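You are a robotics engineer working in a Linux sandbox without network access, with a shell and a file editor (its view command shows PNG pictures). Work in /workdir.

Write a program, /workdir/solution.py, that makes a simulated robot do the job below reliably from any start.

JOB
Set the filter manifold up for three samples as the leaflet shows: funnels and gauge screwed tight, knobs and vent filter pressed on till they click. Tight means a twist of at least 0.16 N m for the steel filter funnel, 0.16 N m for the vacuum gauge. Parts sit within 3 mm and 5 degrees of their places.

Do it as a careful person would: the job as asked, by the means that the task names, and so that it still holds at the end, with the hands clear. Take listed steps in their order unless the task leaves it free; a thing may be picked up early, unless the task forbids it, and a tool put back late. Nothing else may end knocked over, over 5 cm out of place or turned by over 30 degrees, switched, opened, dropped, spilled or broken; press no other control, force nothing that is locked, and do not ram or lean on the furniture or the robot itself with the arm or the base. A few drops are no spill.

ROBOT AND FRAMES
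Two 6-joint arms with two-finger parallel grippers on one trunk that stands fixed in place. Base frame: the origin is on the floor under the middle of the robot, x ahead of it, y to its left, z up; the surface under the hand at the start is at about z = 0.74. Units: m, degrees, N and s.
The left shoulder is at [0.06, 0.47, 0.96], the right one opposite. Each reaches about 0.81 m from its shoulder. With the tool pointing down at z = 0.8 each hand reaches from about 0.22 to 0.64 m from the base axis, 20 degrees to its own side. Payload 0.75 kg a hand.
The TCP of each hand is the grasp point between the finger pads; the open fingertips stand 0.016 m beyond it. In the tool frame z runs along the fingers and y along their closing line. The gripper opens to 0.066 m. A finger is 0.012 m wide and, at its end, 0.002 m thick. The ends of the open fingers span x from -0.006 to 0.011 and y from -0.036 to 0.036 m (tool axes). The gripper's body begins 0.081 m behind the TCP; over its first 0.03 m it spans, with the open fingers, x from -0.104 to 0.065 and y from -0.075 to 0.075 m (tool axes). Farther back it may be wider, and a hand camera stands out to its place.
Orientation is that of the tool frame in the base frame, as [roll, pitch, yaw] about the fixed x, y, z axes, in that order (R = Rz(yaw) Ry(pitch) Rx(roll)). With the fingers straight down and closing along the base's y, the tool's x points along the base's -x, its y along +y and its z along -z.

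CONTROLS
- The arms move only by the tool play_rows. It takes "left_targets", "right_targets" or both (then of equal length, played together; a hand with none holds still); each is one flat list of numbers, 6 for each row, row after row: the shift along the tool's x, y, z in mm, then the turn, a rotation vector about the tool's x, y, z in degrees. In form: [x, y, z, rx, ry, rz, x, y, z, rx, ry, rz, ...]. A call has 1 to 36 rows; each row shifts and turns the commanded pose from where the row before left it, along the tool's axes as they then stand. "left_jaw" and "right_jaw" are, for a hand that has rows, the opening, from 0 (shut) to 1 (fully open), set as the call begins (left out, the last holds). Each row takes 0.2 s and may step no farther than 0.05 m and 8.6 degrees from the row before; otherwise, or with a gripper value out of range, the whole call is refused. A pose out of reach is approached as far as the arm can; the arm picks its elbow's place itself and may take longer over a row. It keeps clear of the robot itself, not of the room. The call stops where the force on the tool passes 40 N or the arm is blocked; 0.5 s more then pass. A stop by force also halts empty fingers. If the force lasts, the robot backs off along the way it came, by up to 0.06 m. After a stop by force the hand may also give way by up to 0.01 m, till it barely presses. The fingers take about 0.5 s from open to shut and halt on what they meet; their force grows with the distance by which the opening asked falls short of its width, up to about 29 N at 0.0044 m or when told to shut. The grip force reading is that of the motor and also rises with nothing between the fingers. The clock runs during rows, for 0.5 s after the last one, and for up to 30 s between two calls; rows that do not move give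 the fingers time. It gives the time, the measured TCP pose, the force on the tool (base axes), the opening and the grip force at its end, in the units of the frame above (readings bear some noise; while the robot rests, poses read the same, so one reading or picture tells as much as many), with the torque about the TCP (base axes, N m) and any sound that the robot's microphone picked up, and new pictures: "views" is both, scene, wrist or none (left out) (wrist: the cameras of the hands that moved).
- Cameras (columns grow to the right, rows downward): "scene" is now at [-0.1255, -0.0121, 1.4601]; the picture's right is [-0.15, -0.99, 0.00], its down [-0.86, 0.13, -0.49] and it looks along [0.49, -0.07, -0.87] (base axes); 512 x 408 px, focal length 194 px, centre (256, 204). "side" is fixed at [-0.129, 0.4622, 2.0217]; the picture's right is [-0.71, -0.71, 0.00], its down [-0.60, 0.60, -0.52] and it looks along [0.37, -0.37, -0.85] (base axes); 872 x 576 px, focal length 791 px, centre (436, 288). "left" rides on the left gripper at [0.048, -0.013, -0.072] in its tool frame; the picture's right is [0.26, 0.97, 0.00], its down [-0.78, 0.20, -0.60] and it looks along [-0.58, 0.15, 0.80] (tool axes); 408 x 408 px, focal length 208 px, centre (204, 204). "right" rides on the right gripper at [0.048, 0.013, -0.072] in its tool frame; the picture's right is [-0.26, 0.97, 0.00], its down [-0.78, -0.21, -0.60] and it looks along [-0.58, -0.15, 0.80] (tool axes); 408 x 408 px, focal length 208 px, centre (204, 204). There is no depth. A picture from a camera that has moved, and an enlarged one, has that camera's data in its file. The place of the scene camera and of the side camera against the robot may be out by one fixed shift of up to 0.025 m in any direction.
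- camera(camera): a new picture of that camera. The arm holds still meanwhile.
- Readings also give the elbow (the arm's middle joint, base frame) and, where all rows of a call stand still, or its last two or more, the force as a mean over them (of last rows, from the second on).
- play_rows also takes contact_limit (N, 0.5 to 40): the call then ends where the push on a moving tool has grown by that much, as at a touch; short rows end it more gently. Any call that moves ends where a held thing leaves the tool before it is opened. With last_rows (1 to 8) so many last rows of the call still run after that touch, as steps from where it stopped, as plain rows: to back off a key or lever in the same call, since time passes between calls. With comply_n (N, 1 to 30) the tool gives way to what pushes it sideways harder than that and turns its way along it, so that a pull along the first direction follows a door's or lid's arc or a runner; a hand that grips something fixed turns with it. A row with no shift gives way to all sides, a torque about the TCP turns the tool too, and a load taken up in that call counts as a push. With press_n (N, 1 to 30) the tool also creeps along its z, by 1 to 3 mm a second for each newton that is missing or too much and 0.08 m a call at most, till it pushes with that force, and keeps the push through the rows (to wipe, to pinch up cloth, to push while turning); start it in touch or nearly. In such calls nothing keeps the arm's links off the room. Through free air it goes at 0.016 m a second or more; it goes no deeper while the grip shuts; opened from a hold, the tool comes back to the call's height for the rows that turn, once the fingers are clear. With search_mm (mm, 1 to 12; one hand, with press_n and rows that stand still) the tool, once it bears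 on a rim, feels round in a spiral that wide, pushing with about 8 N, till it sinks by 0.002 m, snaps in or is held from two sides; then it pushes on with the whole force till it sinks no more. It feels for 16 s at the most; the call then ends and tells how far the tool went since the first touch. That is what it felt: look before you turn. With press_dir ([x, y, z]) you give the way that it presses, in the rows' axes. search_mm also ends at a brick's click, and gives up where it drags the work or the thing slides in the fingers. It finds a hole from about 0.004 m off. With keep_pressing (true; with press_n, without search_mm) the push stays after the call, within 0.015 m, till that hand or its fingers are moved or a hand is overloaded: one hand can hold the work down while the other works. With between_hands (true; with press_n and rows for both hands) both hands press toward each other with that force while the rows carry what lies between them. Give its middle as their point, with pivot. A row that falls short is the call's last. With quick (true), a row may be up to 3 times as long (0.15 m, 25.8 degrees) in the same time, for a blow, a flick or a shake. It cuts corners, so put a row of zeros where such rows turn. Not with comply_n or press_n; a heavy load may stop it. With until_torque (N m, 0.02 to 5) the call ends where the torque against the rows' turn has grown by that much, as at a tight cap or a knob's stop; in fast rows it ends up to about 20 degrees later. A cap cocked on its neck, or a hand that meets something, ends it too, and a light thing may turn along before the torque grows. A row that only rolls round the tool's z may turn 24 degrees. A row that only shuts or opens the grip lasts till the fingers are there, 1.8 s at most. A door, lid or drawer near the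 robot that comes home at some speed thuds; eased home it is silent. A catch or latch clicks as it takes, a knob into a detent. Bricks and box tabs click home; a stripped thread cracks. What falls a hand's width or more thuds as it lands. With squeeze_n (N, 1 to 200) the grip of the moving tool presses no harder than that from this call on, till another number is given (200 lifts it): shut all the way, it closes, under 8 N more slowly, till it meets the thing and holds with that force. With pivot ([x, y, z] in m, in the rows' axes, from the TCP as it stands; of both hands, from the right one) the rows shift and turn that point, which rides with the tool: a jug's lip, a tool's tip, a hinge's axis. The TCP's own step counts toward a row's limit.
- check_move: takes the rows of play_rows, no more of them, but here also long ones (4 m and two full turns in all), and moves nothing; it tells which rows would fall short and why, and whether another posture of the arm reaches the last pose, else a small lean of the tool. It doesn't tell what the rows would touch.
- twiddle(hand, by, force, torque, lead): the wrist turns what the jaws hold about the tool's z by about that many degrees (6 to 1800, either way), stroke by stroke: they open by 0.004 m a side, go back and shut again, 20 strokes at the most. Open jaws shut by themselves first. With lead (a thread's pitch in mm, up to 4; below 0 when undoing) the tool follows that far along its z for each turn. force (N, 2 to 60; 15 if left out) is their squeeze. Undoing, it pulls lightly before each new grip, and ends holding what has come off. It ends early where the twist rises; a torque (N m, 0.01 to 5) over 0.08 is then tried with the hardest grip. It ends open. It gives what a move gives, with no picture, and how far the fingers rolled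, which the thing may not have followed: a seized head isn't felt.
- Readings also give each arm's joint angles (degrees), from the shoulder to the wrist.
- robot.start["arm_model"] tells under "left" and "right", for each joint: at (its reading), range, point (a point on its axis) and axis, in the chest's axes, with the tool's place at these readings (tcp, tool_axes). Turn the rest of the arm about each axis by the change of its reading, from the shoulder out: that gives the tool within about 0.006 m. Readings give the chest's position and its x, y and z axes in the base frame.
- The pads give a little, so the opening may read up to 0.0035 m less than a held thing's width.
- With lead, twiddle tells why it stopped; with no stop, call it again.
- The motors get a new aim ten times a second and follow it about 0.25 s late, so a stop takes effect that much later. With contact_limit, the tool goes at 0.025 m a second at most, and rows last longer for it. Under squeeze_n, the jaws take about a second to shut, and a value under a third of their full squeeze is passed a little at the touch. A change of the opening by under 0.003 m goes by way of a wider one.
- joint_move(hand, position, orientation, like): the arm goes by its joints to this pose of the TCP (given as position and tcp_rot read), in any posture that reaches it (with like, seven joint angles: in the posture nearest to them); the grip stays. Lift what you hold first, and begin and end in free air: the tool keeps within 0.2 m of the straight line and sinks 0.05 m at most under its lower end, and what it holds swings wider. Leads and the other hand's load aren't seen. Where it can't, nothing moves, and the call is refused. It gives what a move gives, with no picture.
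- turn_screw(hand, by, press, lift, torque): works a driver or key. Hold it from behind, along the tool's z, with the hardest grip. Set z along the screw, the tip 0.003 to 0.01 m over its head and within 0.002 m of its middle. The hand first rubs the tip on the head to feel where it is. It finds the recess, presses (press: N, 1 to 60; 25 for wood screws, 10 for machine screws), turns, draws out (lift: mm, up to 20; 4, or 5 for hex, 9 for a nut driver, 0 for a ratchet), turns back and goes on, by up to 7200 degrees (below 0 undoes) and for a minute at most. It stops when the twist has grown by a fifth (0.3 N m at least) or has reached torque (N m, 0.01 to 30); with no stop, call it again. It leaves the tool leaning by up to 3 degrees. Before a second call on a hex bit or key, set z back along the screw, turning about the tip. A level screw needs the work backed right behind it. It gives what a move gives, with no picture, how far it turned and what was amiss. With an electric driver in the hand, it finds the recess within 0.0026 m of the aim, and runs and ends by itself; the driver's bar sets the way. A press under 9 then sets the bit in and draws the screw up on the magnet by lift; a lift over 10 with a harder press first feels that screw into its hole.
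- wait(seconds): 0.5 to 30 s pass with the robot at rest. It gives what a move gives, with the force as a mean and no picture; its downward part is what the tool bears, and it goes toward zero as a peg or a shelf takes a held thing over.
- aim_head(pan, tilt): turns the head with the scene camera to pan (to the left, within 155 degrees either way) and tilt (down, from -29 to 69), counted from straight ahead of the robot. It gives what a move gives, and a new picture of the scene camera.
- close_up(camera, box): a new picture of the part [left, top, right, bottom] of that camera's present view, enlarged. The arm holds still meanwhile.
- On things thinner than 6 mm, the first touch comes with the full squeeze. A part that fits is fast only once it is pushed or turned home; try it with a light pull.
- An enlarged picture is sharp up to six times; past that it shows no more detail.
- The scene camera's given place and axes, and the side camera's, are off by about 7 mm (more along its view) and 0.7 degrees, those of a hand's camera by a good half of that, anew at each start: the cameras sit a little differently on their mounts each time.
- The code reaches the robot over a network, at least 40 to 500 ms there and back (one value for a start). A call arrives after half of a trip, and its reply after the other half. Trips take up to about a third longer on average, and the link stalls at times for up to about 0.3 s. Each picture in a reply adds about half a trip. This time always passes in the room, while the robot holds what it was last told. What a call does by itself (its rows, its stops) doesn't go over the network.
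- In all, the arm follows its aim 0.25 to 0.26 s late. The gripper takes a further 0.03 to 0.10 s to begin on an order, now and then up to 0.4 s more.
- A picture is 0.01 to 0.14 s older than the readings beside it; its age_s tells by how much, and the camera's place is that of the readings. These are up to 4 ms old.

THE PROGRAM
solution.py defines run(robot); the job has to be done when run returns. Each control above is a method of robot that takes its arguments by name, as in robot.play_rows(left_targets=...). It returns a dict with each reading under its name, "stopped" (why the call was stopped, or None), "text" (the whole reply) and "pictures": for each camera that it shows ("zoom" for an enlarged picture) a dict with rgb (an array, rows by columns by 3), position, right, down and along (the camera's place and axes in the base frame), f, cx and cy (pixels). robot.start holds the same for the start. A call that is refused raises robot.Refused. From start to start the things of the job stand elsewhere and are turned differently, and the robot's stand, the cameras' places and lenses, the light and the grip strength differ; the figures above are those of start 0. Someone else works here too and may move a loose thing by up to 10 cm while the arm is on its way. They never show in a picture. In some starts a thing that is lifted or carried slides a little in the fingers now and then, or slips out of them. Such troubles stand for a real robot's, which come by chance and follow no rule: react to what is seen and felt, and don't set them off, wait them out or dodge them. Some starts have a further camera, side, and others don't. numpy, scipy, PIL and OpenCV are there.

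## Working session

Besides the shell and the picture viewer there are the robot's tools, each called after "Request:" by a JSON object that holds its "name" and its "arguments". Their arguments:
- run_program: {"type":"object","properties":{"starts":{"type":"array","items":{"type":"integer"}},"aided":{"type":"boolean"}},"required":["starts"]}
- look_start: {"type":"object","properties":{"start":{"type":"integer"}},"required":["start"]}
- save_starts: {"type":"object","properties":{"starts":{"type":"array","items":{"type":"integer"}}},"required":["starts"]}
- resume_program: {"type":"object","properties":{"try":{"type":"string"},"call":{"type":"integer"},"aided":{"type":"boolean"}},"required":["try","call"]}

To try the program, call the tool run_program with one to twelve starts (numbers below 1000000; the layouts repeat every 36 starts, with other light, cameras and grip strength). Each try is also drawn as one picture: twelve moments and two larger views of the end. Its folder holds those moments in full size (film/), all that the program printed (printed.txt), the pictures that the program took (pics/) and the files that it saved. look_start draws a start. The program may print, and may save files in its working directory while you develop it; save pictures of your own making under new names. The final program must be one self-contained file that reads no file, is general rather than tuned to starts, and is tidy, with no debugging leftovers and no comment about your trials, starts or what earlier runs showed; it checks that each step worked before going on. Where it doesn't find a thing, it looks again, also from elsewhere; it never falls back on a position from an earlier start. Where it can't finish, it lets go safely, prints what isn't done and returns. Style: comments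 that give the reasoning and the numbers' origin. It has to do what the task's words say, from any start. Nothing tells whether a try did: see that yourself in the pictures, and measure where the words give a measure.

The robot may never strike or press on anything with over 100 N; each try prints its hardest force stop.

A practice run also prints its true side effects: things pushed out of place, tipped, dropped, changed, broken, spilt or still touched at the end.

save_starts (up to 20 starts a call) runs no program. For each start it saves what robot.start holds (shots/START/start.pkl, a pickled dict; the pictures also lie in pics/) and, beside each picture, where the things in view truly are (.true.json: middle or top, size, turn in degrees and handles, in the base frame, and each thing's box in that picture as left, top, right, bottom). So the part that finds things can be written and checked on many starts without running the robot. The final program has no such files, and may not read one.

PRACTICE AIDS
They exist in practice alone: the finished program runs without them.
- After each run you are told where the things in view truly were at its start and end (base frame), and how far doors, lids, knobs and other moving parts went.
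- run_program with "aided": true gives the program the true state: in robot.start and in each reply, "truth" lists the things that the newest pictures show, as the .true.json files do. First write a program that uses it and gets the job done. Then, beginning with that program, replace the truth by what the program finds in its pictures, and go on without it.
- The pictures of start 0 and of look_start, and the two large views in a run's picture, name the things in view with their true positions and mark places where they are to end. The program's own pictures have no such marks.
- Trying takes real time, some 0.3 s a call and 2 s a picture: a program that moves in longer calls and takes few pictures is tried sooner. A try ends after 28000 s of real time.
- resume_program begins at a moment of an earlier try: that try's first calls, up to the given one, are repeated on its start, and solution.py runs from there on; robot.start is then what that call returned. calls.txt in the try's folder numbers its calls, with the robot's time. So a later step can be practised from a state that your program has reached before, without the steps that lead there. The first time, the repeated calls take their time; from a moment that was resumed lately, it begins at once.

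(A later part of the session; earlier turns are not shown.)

```bash
cd /workdir && ls src dev runs | head -150 && wc -l src/*.py && cat build.sh
```

```text
dev:
ba.py
base0.py
base1.py
cam.pkl
e1.py
e2.py
e3.py
e4.py
e5.py
e6.py
e7.py
fing.pkl
harness.py
kin.pkl
lg.py
lib.py
man.pkl
mont.py
parts.pkl
st.py
sub.py
surv.pkl
t1.py
t10.py
t11.py
t12.py
t13.py
t14.py
t15.py
t16.py
t17.py
t18.py
t19.py
t2.py
t3.py
t4.py
t5.py
t6.py
t7.py
t8.py
t9.py

runs:
002_start0
003_start0
004_start0
004_start2
004_start3
005_start0
005_start2
005_start3
005_start7
006_start0
007_start1
007_start10
007_start11
007_start12
007_start13
007_start4
007_start5
007_start6
007_start8
007_start9
008_start0
008_start2
009_start0
010_start0
011_start0
012_start3
013_start3
014_start0
014_start1
014_start10
014_start11
014_start12
014_start2
014_start5
014_start6

src:
00_head.py
10_geometry.py
20_shapes.py
30_vision.py
40_things.py
45_finding.py
50_arm.py
60_bench.py
65_plan.py
70_job.py
   15 src/00_head.py
   72 src/10_geometry.py
  110 src/20_shapes.py
  190 src/30_vision.py
   71 src/40_things.py
  120 src/45_finding.py
  260 src/50_arm.py
  116 src/60_bench.py
  152 src/65_plan.py
  303 src/70_job.py
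 1409 total
#!/bin/bash
# ./build.sh dev/eX.py  -> experiment ; ./build.sh -> final
cd /workdir
if [ -n "$1" ]; then cat src/[0-8]*.py dev/harness.py "$@" > solution.py; else cat src/*.py > solution.py; fi
python -c "import ast;ast.parse(open('solution.py').read())" && (python -m pyflakes solution.py 2>/dev/null; true)
```

```bash
cd /workdir && cat src/70_job.py
```

```text
# --------------------------------------------------------------------------
# Handling the parts
# --------------------------------------------------------------------------

class Job:
    def __init__(self, robot):
        self.robot = robot
        self.bench = Bench(robot)
        self.left, self.right = self.arms = Arm(robot, "left"), Arm(robot, "right")

    def prepare(self):
        for arm in self.arms:
            arm.set_aim(self.parked(arm))
        found = self.bench.locate()
        self.calibrate(self.left, (-0.1, 0.27, 0.2), -75)
        self.calibrate(self.right, (-0.08, -0.08, 0.18), 45)
        self.sweep(found)

    @staticmethod
    def parked(arm):
        """Drawn in and turned aside, out of the scene camera's view of the table."""
        return np.array([8 if arm.side == "left" else -45, -18, 121, 0, 77, 0])

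    def park(self, arm):
        if norm(arm.q - self.parked(arm)) > 5:
            self.travel(arm, self.parked(arm))

    def travel(self, arm, goal, opening=None):
        other = self.left if arm is self.right else self.right
        if other.q[0] * other.sign < -12 and goal[0] * arm.sign < -12:
            self.park(other)
        arm.follow(route(arm, goal, opening or 0, self.bench.posts()), opening=opening)

    def calibrate(self, arm, place, yaw):
        self.travel(arm, arm.joints(self.bench.manifold @ pose(place, turn(Z, yaw) @ DOWN)), 0.066)
        view = arm.view()
        if not (arm.find_camera(View(self.robot.start["pictures"][arm.side])) or arm.find_camera(view)):
            raise Trouble(f"the {arm.side} camera does not show the fingers")
        self.sight_manifold(arm, view, 200)

    def survey(self):
        for arm in self.arms:
            self.park(arm)
        self.sweep(self.bench.sightings(self.bench.close_ups(), self.bench.camera))

    def sweep(self, found):
        """Looks with the hands for what the scene camera doesn't show, first under the plate's edge."""
        for x, y in ((0.26, -0.68), (0.26, -0.38), (0.26, -0.1), (0.26, 0.2), (0.46, 0.15), (0.46, -0.25), (0.46, -0.65)):
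            if not self.bench.take_stock(found):
                return
            arm = self.left if y > 0 else self.right
            self.travel(arm, arm.joints(pose((x, y, TABLE + 0.21) + arm.errors[:3], DOWN)), 0.066)
            found = found + self.bench.sightings([arm.view()], arm.camera)
        self.bench.take_stock(found)

    def sight_manifold(self, arm, view, tries=30, shaken=False):
        bench = self.bench
        for doubt in (sliding(3, 1) if shaken else sliding(0.3, 0.05), sliding(12, 4)):
            f = arm.sight(view, bench.assembly(), bench.manifold, doubt, bench.loose_things(), tries)
            if f.share > 0.42:
                T = arm.learn(f, bench.manifold, doubt)
                bench.manifold = pose((*T[:2, 3], TABLE), swing(T[:3, 2], Z) @ T[:3, :3])
                return
            tries = 200
        raise Trouble(f"the {arm.side} camera does not show the manifold")

    def sight_part(self, arm, part, tries=30):
        view, doubt = arm.view(), sliding(5)
        others = self.bench.fixed_things() + self.bench.loose_things(but=part)
        f = arm.sight(view, [(part.kind.shape, HERE)], part.pose, doubt, others, tries)
        if f.share < 0.45:
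            raise Trouble(f"the {part.kind.name} is not where it was")
        part.pose[:2, 3] = arm.learn(f, part.pose, doubt)[:2, 3]

    def sight_load(self, arm, view):
        """Finds how the load sits in the fingers; if it has slid, by a wider search."""
        kind = arm.load.kind
        pads = pose(apply(inv(arm.held), Z * 0.01))

        def look(held, mm, degrees, tries):
            cov = spread(np.array(mm), np.array(degrees), pads)
            return fit(view, [(kind.shape, HERE)], inv(arm.mount) @ held, cov, arm.screens([])[:1], tries)

        f = look(arm.held, (1.5, 0.4, 1.5), (1, 3, 0.3), 12)
        if f.share < 0.55 or f.surprise > 2:
            f = max(f, look(arm.held @ pose(-6 * MM * Z), (3, 0.4, 7), (1, 6, 0.3), 90), key=lambda f: f.share)
        if f.share < 0.4 or arm.opening < kind.width / 2:
            raise Trouble(f"the {kind.name} has slipped")
        arm.held = arm.mount @ f.T

    def pick(self, part, grip):
        arm, kind = grip.arm, part.kind
        clear = kind.height - kind.tip

        def grasp(height):
            return raised(tool_for(part.pose, grip.yaw, grip_pose(kind, grip.tilt)), height)

        self.travel(arm, arm.joints(grasp(clear + 0.02)), open_for(kind))
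        self.sight_part(arm, part)
        arm.follow(arm.line(grasp(clear + 0.008)) + arm.line(grasp(0.004), grasp(clear + 0.008)))
        self.sight_part(arm, part, 6)
        arm.steer(grasp(0), (1.5, 1))
        arm.held = inv(arm.tool) @ tool_for(part.pose, grip.yaw, HERE)
        arm.held[1, 3] = 0
        arm.jaws(0)
        if not arm.grips(kind):
            raise Trouble(f"the fingers missed the {kind.name}")
        arm.load, arm.tilt = part, grip.tilt
        self.bench.loose.remove(part)

    def best_view(self, arm, seat, puts):
        """Of the grips at a seat, the one from which the camera sees the manifold best.
        The tube's flanks don't count, as they say nothing about places along it."""
        bench, view = self.bench, View(self.robot.start["pictures"][arm.side])
        found = []
        for grip in puts:
            if grip[1:3] == (arm, arm.tilt):
                T = inv(tool_for(raised(seat.pose, seat.entry), grip.yaw, arm.held) @ arm.mount)
                points, ways = outline(view, bench.assembly(), T, arm.screens([]), 8)
                worth = np.sum((0.15 / apply(T, points[abs(ways[:, 1]) < 0.999])[:, 2]) ** 2)
                found.append(grip._replace(cost=grip.cost + 25 / np.sqrt(worth + 1)))
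        return cheapest(found)

    def lower(self, arm, seat, yaw):
        """Lines the load up over its seat by sight and lets it down."""
        def goal(height):
            return tool_for(raised(self.bench.manifold @ seat.pose, height), yaw, arm.held)

        def look():
            view = arm.view()
            self.sight_load(arm, view)
            self.sight_manifold(arm, view)

        self.travel(arm, arm.joints(goal(seat.entry + 0.022)))
        for _ in range(3):
            look()
            arm.move(goal(seat.entry + 0.005))
            look()
            arm.steer(goal(seat.entry + 0.0015), (0.9, 2))
            if seat.entry - seat.thread > 0.015:
                arm.steer(goal(seat.thread + 0.005), (1, 2.5), free=False)
            if seat.kind.fixing == "laid":
                arm.steer(goal(0), (0.8, 1.2), free=False)
            else:
                arm.move(goal(seat.thread - 0.002), free=False)
            if self.offset(arm, seat)[2] > seat.thread + 0.0015:
                arm.press(5, 6)
            if self.offset(arm, seat)[2] < seat.thread + 0.002:
                return
            arm.move(goal(seat.entry + 0.012), free=False)
        raise Trouble(f"the {seat.kind.name} does not go onto its seat")

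    def press_home(self, arm, seat):
        """The microphone can miss the click; then a light pull tells whether the part is fast."""
        for newtons in (9, 13, 16):
            arm.press(newtons, 5)
            if arm.heard.rfind("snap") > arm.heard.rfind("pop"):
                return
            home = arm.tool
            arm.move(raised(home, 0.004), free=False)
            if arm.tool[2, 3] < home[2, 3] + 0.0015:
                arm.relax()
                return
            arm.move(home, free=False)
        raise Trouble(f"the {seat.kind.name} does not click home")

    def screw_home(self, arm, seat, grip):
        """Turns about the thread's own axis, so that a tilted hand can do it too."""
        kind, axis = seat.kind, self.bench.manifold @ seat.pose
        last, first = stroke(grips([arm], kind, axis, self.bench.posts(), seat.thread + 0.005, [grip.tilt]), grip)
        yaw, to_go = grip.yaw, 360 * kind.turns

        def at(angle, to_go, lower=0):
            height = seat.thread * max(to_go, 0) / (360 * kind.turns) - lower
            return tool_for(raised(axis, height), angle, arm.held)

        def turn_by(degrees, **options):
            steps = np.linspace(0, degrees, 2 + int(degrees / 7))[1:]
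            aims, _ = arm.leads([arm.joints(at(yaw - step, to_go - step, 2 * MM)) for step in steps])
            arm.rows(aims[1:], **options)
            return -np.degrees(to_step(inv(at(yaw, 0) @ arm.held) @ arm.tool @ arm.held)[5])

        arm.jaws(0, 18)
        for _ in range(120):
            if yaw - last < 10:
                arm.jaws(open_for(kind))
                arm.held = grip_pose(kind, grip.tilt)
                arm.follow([arm.joints(at(angle, to_go)) for angle in np.linspace(yaw, first, 60)])
                yaw = first
                arm.jaws(0, 18)
            if to_go < -900 or not arm.grips(kind):
                break
            turned = turn_by(min(yaw - last, np.clip(to_go - 25, 27, 160)), until_torque=0.25)
            yaw, to_go = yaw - turned, to_go - turned
            if arm.reply["stopped"] or arm.twist > 0.2:
                turned = turn_by(6)
                yaw, to_go = yaw - turned, to_go - turned
                print("  check", round(to_go), round(arm.twist, 2), bool(arm.reply["stopped"]))
                if arm.twist > 0.32:
                    return
        raise Trouble(f"the {kind.name} does not get tight")

    def inspect(self, arm, seat):
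        bench, view = self.bench, arm.view()
        part = Part(seat.kind, bench.manifold @ seat.pose)
        bench.loose.append(part)
        self.sight_manifold(arm, view, shaken=seat.kind.fixing == "screwed")
        bench.loose.remove(part)
        place = bench.manifold @ seat.pose
        f = fit(view, [(seat.kind.shape, HERE)], inv(arm.camera) @ place, spread(1.5, 2), arm.screens([]), 6)
        return inv(place) @ arm.camera @ f.T

    def install(self, seat):
        grip = self.fetch(seat)
        arm = grip.arm
        arm.heard = ""
        self.lower(arm, seat, grip.yaw)
        if seat.kind.fixing == "pressed":
            self.press_home(arm, seat)
        if seat.kind.fixing == "screwed":
            self.screw_home(arm, seat, grip)
            arm.relax()
        self.let_go(arm)
        self.inspect(arm, seat)
        self.bench.filled.append(seat)

    def offset(self, arm, seat):
        return (inv(self.bench.manifold @ seat.pose) @ arm.tool @ arm.held)[:3, 3]

    def takes(self, part):
        return grips(self.arms, part.kind, part.pose, self.bench.posts(but=part), 0.04)

    def puts(self, seat):
        bench, kind = self.bench, seat.kind
        puts = grips(self.arms, kind, bench.manifold @ seat.pose, bench.posts(), seat.entry + 0.02)
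        puts = [g._replace(cost=g.cost + (g.tilt / 20) ** 2) for g in puts]
        if kind.fixing == "screwed":
            puts = [g._replace(cost=g.cost + (g.tilt / 15) ** 2 + 60 / (g.yaw - last + 15) + 300 / (first - last + 1))
                    for g in puts for last, first in [stroke(puts, g)]]
        return puts

    def relay(self, part, takes, puts):
        """The best free spot of the table by way of which the part gets to its
        seat, as (cost, take, put, spot)."""
        bench, kind = self.bench, part.kind
        posts = bench.posts(but=part)
        spots = apply(bench.manifold, list(product(np.arange(-0.2, 0.16, 0.01), np.arange(-0.45, 0.45, 0.01), [0])))
        spots = spots[spots[:, 0] > self.right.shoulder[0] + self.right.errors[0] + PLATE[0] + 0.065]
        room = (cdist(spots[:, :2], posts[:, :2]) - posts[:, 2]).min(1) - kind.radius
        reach = [norm(spots[:, :2] - arm.shoulder[:2], axis=1) for arm in (cheapest(takes).arm, cheapest(puts).arm)]
        worth = np.minimum(room, 0.05) - np.maximum(reach[1] - 0.54, 0) - 0.1 * abs(reach[0] - 0.5)
        worth -= np.maximum(reach[0] - 0.56 - HAND * np.sin(np.radians(abs(cheapest(takes).tilt))), 0) / 2
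        worth[room < 0.015] = -np.inf
        found = []
        while len(found) < 3 and np.isfinite(worth.max()):
            spot = spots[worth.argmax()]
            worth[norm(spots - spot, axis=1) < 0.06] = -np.inf
            there = grips(self.arms, kind, pose(spot), posts, 0.04)
            first, second = cheapest(transfers(takes, there)), cheapest(transfers(there, puts))
            if first and second:
                found.append((first[0] + second[0], *first[1:], pose(spot)))
        return cheapest(found)

    def plan(self, kind, puts):
        """Which part to take, and how: (cost, take, put, spot, part). With a
        spot, it is to be put down there for the other hand or a better grip."""
        found = []
        for part in self.bench.loose:
            if part.kind is kind and puts and (takes := self.takes(part)):
                found += [(*way, None, part) for way in transfers(takes, puts)]
                if not found or cheapest(found)[0] > cheapest(takes).cost + cheapest(puts).cost + 3.2:
                    if way := self.relay(part, takes, puts):
                        found.append((*way, part))
        if not found:
            raise Trouble(f"no {kind.name} is in sight and in reach")
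        return cheapest(found)

    def put_down(self, arm, spot, yaw):
        part = arm.load
        self.travel(arm, arm.joints(tool_for(raised(spot, 0.022), yaw, arm.held)))
        self.sight_load(arm, arm.view())
        arm.move(tool_for(raised(spot, -0.002), yaw, arm.held), free=False)
        self.let_go(arm)
        part.pose = spot
        self.bench.loose.append(part)

    def let_go(self, arm):
        kind = arm.load.kind
        arm.jaws(open_for(kind))
        arm.load = None
        arm.follow(lifted(arm, arm.q, arm.tool[2, 3] + kind.height - kind.tip + 0.015), free=False)

    def fetch(self, seat):
        puts = self.puts(seat)
        for _ in range(3):
            _, take, put, spot, part = self.plan(seat.kind, puts)
            self.pick(part, take)
            if spot is None:
                return self.best_view(take.arm, seat, self.puts(seat))
            self.put_down(take.arm, spot, put.yaw)
        raise Trouble(f"the {seat.kind.name} does not get within reach")
```

```bash
cd /workdir && cat src/50_arm.py dev/e7.py dev/harness.py
```

```text
# --------------------------------------------------------------------------
# The arms
# --------------------------------------------------------------------------

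# From robot.start["arm_model"]. Joints: base turn, shoulder, elbow, forearm
# roll, wrist bend, tool roll. Poses here count from the shoulder.
UPPER_ARM, FOREARM, HAND = np.array([0.05955, 0, 0.3]), 0.3, 0.1997
JOINT_RANGE = np.array([(-120, -100, 27, -80, 14, -165), (120, 69.3, 172, 80, 122, 165)])
DOWN = np.diag([-1.0, 1, -1])
FLANGE = turn(Y, -90) @ DOWN


def forward(q):
    R = turn(Z, q[0]) @ turn(Y, q[1])
    elbow = R @ UPPER_ARM
    R = R @ turn(Y, q[2] - 90)
    wrist = elbow + R[:, 0] * FOREARM
    R = R @ turn(X, q[3]) @ turn(Y, q[4]) @ turn(X, q[5])
    return pose(wrist + R[:, 0] * HAND, R @ FLANGE)


def inverse(T):
    """The elbow-up joints for a pose. Out of reach, the arm comes out stretched,
    which is beyond JOINT_RANGE."""
    wrist = T[:3, 3] - HAND * T[:3, 2]
    a, d = norm(UPPER_ARM), norm(wrist)
    base, rise, crook, upper, lower = np.degrees([
        np.arctan2(wrist[1], wrist[0]), np.arcsin(wrist[2] / d), np.arcsin(UPPER_ARM[2] / a),
        np.arccos(min(1, (a * a + d * d - FOREARM ** 2) / (2 * a * d))),
        np.arccos(min(1, (FOREARM ** 2 + d * d - a * a) / (2 * FOREARM * d)))])
    shoulder, slope = crook - rise - upper, lower - rise
    R = (turn(Z, base) @ turn(Y, slope)).T @ T[:3, :3] @ FLANGE.T
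    hand = np.degrees([np.arctan2(R[1, 0], -R[2, 0]), np.arccos(R[0, 0].clip(-1, 1)), np.arctan2(R[0, 1], R[0, 2])])
    return np.r_[base, shoulder, slope + 90 - shoulder, hand]


def in_range(q):
    return bool(np.all((q >= JOINT_RANGE[0]) & (q <= JOINT_RANGE[1])))


def row_length(a, b):
    """The step between two postures, as a share of what a row may hold (50 mm, 0.15 rad)."""
    step = to_step(inv(forward(a)) @ forward(b))
    return max(norm(step[:3]) / 0.05, norm(step[3:]) / 0.15)


def row_ends(length):
    """The shares of a way, so many full rows long, at which its rows end. They
    start gently and die away, so that no joint coasts beyond where it is led."""
    left, step = [0.0], 0.012
    while left[-1] < length or len(left) < 2:
        left.append(left[-1] + step)
        step = min(2.2 * step, 1, max(0.2, 0.55 * (length - left[-1])))
    return 1 - np.array(left[-2::-1]) / left[-1]


class Arm:
    """One arm: where its tool truly is, and how to get it to a true pose."""

    # What the joints' offsets leave unexplained; it changes with the posture.
    SLACK = spread(1.0, 0.25)

    def __init__(self, robot, side):
        self.robot, self.side = robot, side
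        self.sign = 1 if side == "left" else -1
        self.shoulder = np.array([0.06, self.sign * 0.47, 0.96])
        self.mount = pose((0.0483, -self.sign * 0.0128, -0.072),
                          turn(Z, self.sign * 165.18) @ turn(Y, 36.64) @ turn(Z, -90))
        # A Kalman filter learns from the hand camera how the readings err: the
        # shoulder's shift against the scene camera's frame (m), an offset for
        # each joint (degrees), and the slack.
        self.errors = np.zeros(15)
        self.cov = block_diag(np.diag(np.square([0.018, 0.018, 0.005, 0.8, 1, 1, 3, 3, 3])), self.SLACK)
        # What moves have taught about sag and play, beyond the usual values.
        self.more_sag, self.more_play = np.zeros(6), np.zeros(6)
        self.load = None  # the part in the fingers,
        self.held = None  # and its pose in the tool frame
        self.q, self.heard = None, ""
        self.note(robot.start)
        self.lose_aim()

    # ---- Readings and what they truly mean

    def note(self, reply):
        self.reply = reply
        self.heard += str(reply.get("heard", ""))
        rotation = Rotation.from_euler("xyz", reply[self.side + "_tcp_rot"], degrees=True).as_matrix()
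        q = inverse(pose(reply[self.side + "_position"] - self.shoulder, rotation))
        if self.q is not None:
            kept = np.exp(-norm(q - self.q) / 60)
            fade = np.r_[np.ones(9), np.full(6, kept)]
            self.errors *= fade
            self.cov *= np.outer(fade, fade)
            self.cov[9:, 9:] += (1 - kept ** 2) * self.SLACK
        self.q = q
        self.opening = reply[self.side + "_grip_width"]

    def true_pose(self, q, errors=None):
        errors = self.errors if errors is None else errors
        return pose(self.shoulder + errors[:3]) @ forward(q + errors[3:9]) @ to_pose(errors[9:])

    def joints(self, T):
        T = pose(-self.shoulder - self.errors[:3]) @ T @ inv(to_pose(self.errors[9:]))
        return inverse(T) - self.errors[3:9]

    @property
    def tool(self):
        return self.true_pose(self.q)

    @property
    def camera(self):
        return self.tool @ self.mount

    @property
    def twist(self):
        """The torque that resists a clockwise turn, seen from above."""
        return -np.dot(self.reply[self.side + "_ft_torque"], self.tool[:3, 2])

    # ---- Looking

    def view(self):
        return View(self.robot.camera(camera=self.side)["pictures"][self.side])

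    def find_camera(self, view):
        """Finds how the camera sits on the hand, from where it sees the fingers."""
        f = fit(view, [(fingers(self.opening), HERE)], inv(self.mount), spread(3.5, 0.3, self.mount), tries=80)
        if f.share > 0.65:
            self.mount = inv(f.T)
        return f.share > 0.65

    def screens(self, things):
        """The fingers, their load and these things, in the camera's frame."""
        own = [(fingers(self.opening), HERE)] + ([(self.load.kind.shape, self.held)] if self.load else [])
        world = inv(self.camera)
        return [(shape, inv(self.mount) @ T) for shape, T in own] + [(shape, world @ T) for shape, T in things]

    def sway(self, T):
        """How each of the filter's errors seems to move a thing at T."""
        back = inv(self.tool)
        steps = [to_step(back @ self.true_pose(self.q, self.errors + 1e-5 * e)) / 1e-5 for e in np.eye(15)]
        return -carry(inv(back @ T)) @ np.transpose(steps)

    def sight(self, view, things, T, doubt, others, tries):
        """Fits things that are believed at T, give or take the covariance doubt."""
        J = self.sway(T)
        return fit(view, things, inv(self.camera) @ T, J @ self.cov @ J.T + doubt, self.screens(others), tries)

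    def learn(self, f, T, doubt):
        """Takes the arm's share of what a sighting showed; gives the things' new pose."""
        J = self.sway(T)
        before = J @ self.cov @ J.T + doubt
        gain = self.cov @ J.T @ np.linalg.inv(before)
        self.errors = self.errors + gain @ to_step(inv(T) @ self.camera @ f.T)
        self.cov = self.cov - gain @ (before - f.cov) @ gain.T
        self.cov = (self.cov + self.cov.T) / 2
        return self.camera @ f.T

    # ---- Moving

    def sag(self, q):
        """Degrees by which the joints hang beyond their aim; the shoulder's grows with the reach."""
        return self.more_sag + (0, 2.35 * norm(forward(q)[:2, 3]), 0.5, 0, 0, 0)

    def play(self, q):
        """Degrees by which friction stops the joints short of where they would hang."""
        return self.more_play + (0.22, 1.45 * norm(forward(q)[:2, 3]), 0.48, 0.12, 0.15, 0.25)

    def lose_aim(self):
        self.aim, self.aim_known = self.q - self.sag(self.q), False

    def set_aim(self, q):
        """Rows count from the pose last commanded, which no reading tells and a
        stop changes. A joint move to a pose close by makes it known again."""
        T = forward(q)
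        like = np.insert(q * (-self.sign, 1, 1, -self.sign, 1, -self.sign), 2, 0)
        self.note(self.robot.joint_move(
            hand=self.side, position=(T[:3, 3] + self.shoulder).tolist(), like=like.tolist(),
            orientation=Rotation.from_matrix(T[:3, :3]).as_euler("xyz", degrees=True).tolist()))
        self.aim, self.aim_known = q, True

    def rows(self, aims, opening=None, **options):
        """Plays one row to each of these joint aims; tells whether all were played."""
        if opening is not None:
            options[self.side + "_jaw"] = min(1.0, opening / 0.066)
        aims = [q for a, b in zip([self.aim, *aims], aims) for q in np.linspace(a, b, 2 + int(row_length(a, b) / 0.97))[1:]]
        for first in range(0, len(aims), 36):
            some = list(aims[first:first + 36])
            poses = [forward(q) for q in [self.aim] + some]
            steps = np.array([to_step(inv(a) @ b) for a, b in zip(poses, poses[1:])])
            options[self.side + "_targets"] = np.c_[steps[:, :3] / MM, np.degrees(steps[:, 3:])].ravel().tolist()
            self.note(self.robot.play_rows(**options))
            self.aim = some[-1]
            if self.reply["stopped"] or "out of reach" in self.reply["text"]:
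                self.lose_aim()
                return False
        return True

    def leads(self, stops):
        """The aims that lead the joints to these stops, each from ahead by its
        play, after one that takes the play up; and the ways that they last pull."""
        if not self.aim_known:
            self.relax()
        pull, aims = np.zeros(6), []
        for before, q in zip([self.q, *stops], stops):
            pull = np.clip(pull + (q - before) / 0.03, -1, 1)
            if not aims:
                aims.append(before - self.sag(before) + pull * self.play(before))
            aims.append(q - self.sag(q) + pull * self.play(q))
        return aims, pull

    def follow(self, path, free=True, **options):
        """Follows a path of joints. In free air, its miss corrects sag and play."""
        path = np.vstack([self.q, path])
        way = np.cumsum([0] + [row_length(a, b) / 0.75 for a, b in zip(path, path[1:])])
        aims, pull = self.leads(np.transpose([np.interp(row_ends(way[-1]) * way[-1], way, joint) for joint in path.T]))
        if not self.rows(aims, **options):
            raise Trouble(f"the {self.side} hand was stopped: {self.reply['stopped']}")
        if free:
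            miss = np.clip(self.q - path[-1], -1, 1)
            self.more_sag = np.clip(self.more_sag + 0.45 * miss * abs(pull), -2, 2)
            self.more_play = np.clip(self.more_play - 0.12 * miss * pull, -0.12, 0.4)

    def line(self, goal, start=None):
        """The joints along the straight way to a pose."""
        start = self.tool if start is None else start
        step = to_step(inv(start) @ goal)
        count = 1 + int(max(norm(step[:3]) / 0.008, norm(step[3:]) / 0.07))
        return [self.joints(start @ to_pose(step * (i + 1) / count)) for i in range(count)]

    def move(self, goal, **options):
        self.follow(self.line(goal), **options)

    def steer(self, goal, within, **options):
        """Friction makes small moves miss by a millimetre or so; this goes on till
        the miss is within so many mm, sideways and in height."""
        for _ in range(4):
            self.move(goal, **options)
            miss = (self.tool - goal)[:3, 3] / MM
            if norm(miss[:2]) < within[0] and abs(miss[2]) < within[1]:
                break

    def press(self, newtons, rows):
        """Pushes straight down, then eases off where the tool has got to."""
        self.rows([self.aim] * rows, press_n=newtons, press_dir=(-self.tool[2, :3]).tolist())
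        self.relax()

    def relax(self):
        self.lose_aim()
        self.set_aim(self.aim)

    def jaws(self, opening, squeeze=200):
        """Still rows cover the gripper's delay and its travel, which is slower under a limit."""
        if not self.aim_known:
            self.relax()
        self.rows([self.aim] * (3 if squeeze == 200 else 5), opening, squeeze_n=squeeze)

    def grips(self, kind):
        """The pads give, so that the opening reads some 1.5 mm under the width."""
        return abs(self.opening + 1.5 * MM - kind.width) < 4 * MM
def experiment(robot):
    job=Job(robot);job.prepare();b=job.bench
    print('found',len(b.loose),[short(k) for k in KINDS if sum(p.kind is k for p in b.loose)<(1 if k in(VENT,GAUGE) else 3)])
    for step in leaflet_steps():
        for seat in step:
            save(job,'s%04d'%SPY.n)
            if seat.kind in(HOLDER,RING,FUNNEL,LID) and not any(f.kind is KINDS[KINDS.index(seat.kind)-1] and f.pose[1,3]==seat.pose[1,3] for f in b.filled): continue
            for attempt in range(3):
                try:
                    job.install(seat);break
                except Trouble as e:
                    print('#%d t=%.0f TROUBLE'%(SPY.n,SPY.t),e)
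                    for a in job.arms:
                        a.view();say(job,a,a.side)
                        if a.load and a.opening>.005: print('GIVE UP');return
                        a.load=None
                        if not a.aim_known: a.relax()
                        if a.opening<.005: a.jaws(.03)
                    for a in job.arms: job.park(a)
                    robot.camera(camera='scene')
                    for t in SPY.truth or []:
                        if t['tilt']>4: print('   TILTED',t)
                    job.survey()
                    if 'in sight' in str(e): break
    for a in job.arms: job.travel(a,job.parked(a))
    robot.camera(camera='scene');print('FILLED',len(b.filled))

import pickle,traceback,time as _time,sys
np.set_printoptions(precision=1,suppress=True,linewidth=200)
U=np.array([1e3,1e3,1e3,57.3,57.3,57.3]);I=np.eye(4)
LOG=[];DATA=[]
class Spy:
    def __init__(s,robot): s._r=robot;s.start=robot.start;s.Refused=robot.Refused;s.n=0;s.t=0;s.truth=None
    def __getattr__(s,name):
        if name.startswith('_'): raise AttributeError(name)
        def call(**kw):
            r=getattr(s._r,name)(**kw);s.n+=1;s.t=r.get('t',s.t);s.truth=r.get('truth')
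            LOG.append((name,kw,{k:v for k,v in r.items() if k!='pictures'}))
            odd=[l for l in r['text'].split('\n') if not l.startswith(('t:','left_','right_','chest','head','right joints','left joints'))]
            if name not in('camera','close_up','aim_head') and (odd or r['stopped']): print('   #%d t=%.0f %s:'%(s.n,s.t,name),r['stopped'] and 'STOP','|'.join(odd)[:400])
            return r
        return call
def run(robot):
    global SPY
    SPY=Spy(robot);t0=_time.time()
    try: experiment(SPY)
    except BaseException: print('CRASH');traceback.print_exc(file=sys.stdout)
    print('real',round(_time.time()-t0),'cpu',round(_time.process_time()),'robot',SPY.t,'calls',SPY.n)
    pickle.dump((LOG,DATA),open('log.pkl','wb'))
    print('\n'*3000)
def short(k): return 'vent' if k is VENT else k.name.split()[-1]
_fit=fit
def fit(view,things,guess,cov,screens=(),tries=0):
    f=_fit(view,things,guess,cov,screens,tries)
    who=sys._getframe(1).f_code.co_name
    if who in('sightings','find_manifold'): return f
    if who=='sight': who=sys._getframe(2).f_code.co_name
    name=next((short(k) for k in KINDS if k.shape is things[0][0]),'')
    d=to_step(inv(guess)@f.T)*U
    print('   #%d fit %s %s sh %.2f n %d sur %.1f'%(SPY.n,who,name,f.share,f.count,f.surprise),d.round(1))
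    DATA.append(('fit',SPY.n,who,name,guess,cov,tuple(f)))
    if not hasattr(view,'im'): view.im=cv2.resize(view.rgb[:,:,::-1],None,fx=2,fy=2,interpolation=cv2.INTER_CUBIC);view.k=0;view.n=SPY.n
    p,w=outline(view,things,f.T,screens)
    if len(p):
        at,n=view.trace(f.T,p,w)
        for a,k in zip(at,view.edge_offsets(at,n,2)): cv2.circle(view.im,tuple(np.rint(((a+.5)*2-.5)*16).astype(int)),16,(0,255,0) if abs(k)<.8 else (255,0,255),-1,cv2.LINE_8,4)
    view.k+=1;cv2.putText(view.im,'%s %s %.2f'%(who,name,f.share),(150,30*view.k),0,.9,(0,255,255),2)
    cv2.imwrite('f%04d.jpg'%view.n,view.im)
    return f
def say(job,arm,tag,seat=None):
    r=arm.reply;s=arm.side
    print('#%d t=%.0f %s'%(SPY.n,SPY.t,tag),'off %s lean %.1f'%(job.offset(arm,seat)*1e3,lean(arm.tool@arm.held)) if seat else arm.tool[:3,3]*1e3,'w %.1f g %.0f'%(arm.opening*1e3,r[s+'_grasp_force']),'F',r[s+'_wrist_force'],'tw %.2f'%arm.twist)
def true_near(p,n=1):
    for t in sorted(SPY.truth or [],key=lambda t:norm(t['centre']-p))[:n]: print('   TRUE',t['name'],t['centre'],'tilt',t['tilt'],'yaw',t['yaw'],t['foot_top_z'])
def after(cls,name,fn):
    old=getattr(cls,name)
    def new(*a,**k):
        r=old(*a,**k);fn(r,*a,**k);return r
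    setattr(cls,name,new)
def save(job,name):
    b=job.bench;S=[s for st in leaflet_steps() for s in st]
    pickle.dump(dict(arms=[{k:v for k,v in a.__dict__.items() if k not in('robot','reply','load')}|dict(load=a.load and KINDS.index(a.load.kind)) for a in job.arms],
      bench={k:v for k,v in b.__dict__.items() if k not in('robot','loose','filled','overview')},ov={k:getattr(b.overview,k) for k in('f','centre','size','told')},
      loose=[(KINDS.index(p.kind),p.pose) for p in b.loose],filled=[next(i for i,s in enumerate(S) if s.kind is f.kind and np.allclose(s.pose[:2],f.pose[:2])) for f in b.filled]),open(name+'.pkl','wb'))
def restore(robot,blob):
    import base64,zlib
    d=pickle.loads(zlib.decompress(base64.b64decode(blob)));job=Job(robot);S=[s for st in leaflet_steps() for s in st]
    for a,s in zip(job.arms,d['arms']):
        a.__dict__.update(s);a.load=None if s['load'] is None else Part(KINDS[s['load']],I)
    b=job.bench;b.__dict__.update(d['bench']);b.overview=View.__new__(View);b.overview.__dict__.update(d['ov'])
    b.loose=[Part(KINDS[k],T) for k,T in d['loose']];b.filled=[S[i] for i in d['filled']]
    return job
after(Job,'plan',lambda r,job,kind,puts:print('#%d t=%.0f PLAN %s cost %.1f %s%d yaw %d->%d'%(SPY.n,SPY.t,short(kind),r[0],r[1].arm.side[0].upper(),r[1].tilt,r[1].yaw,r[2].yaw),r[4].pose[:2,3]*1e3,'' if r[3] is None else 'via %s'%(r[3][:2,3]*1e3)))
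after(Job,'lower',lambda r,job,arm,seat,yaw:say(job,arm,'LOWERED '+short(seat.kind),seat))
after(Job,'press_home',lambda r,job,arm,seat:say(job,arm,'PRESSED '+arm.heard,seat))
after(Job,'best_view',lambda r,*a:print('   PLAN view yaw %d cost %.1f'%(r.yaw,r.cost)))
after(Bench,'take_stock',lambda r,*a:r and print('#%d missing'%SPY.n,[short(k) for k in r.elements()]))
after(Job,'screw_home',lambda r,job,arm,seat,grip:say(job,arm,'SCREWED',seat))
```

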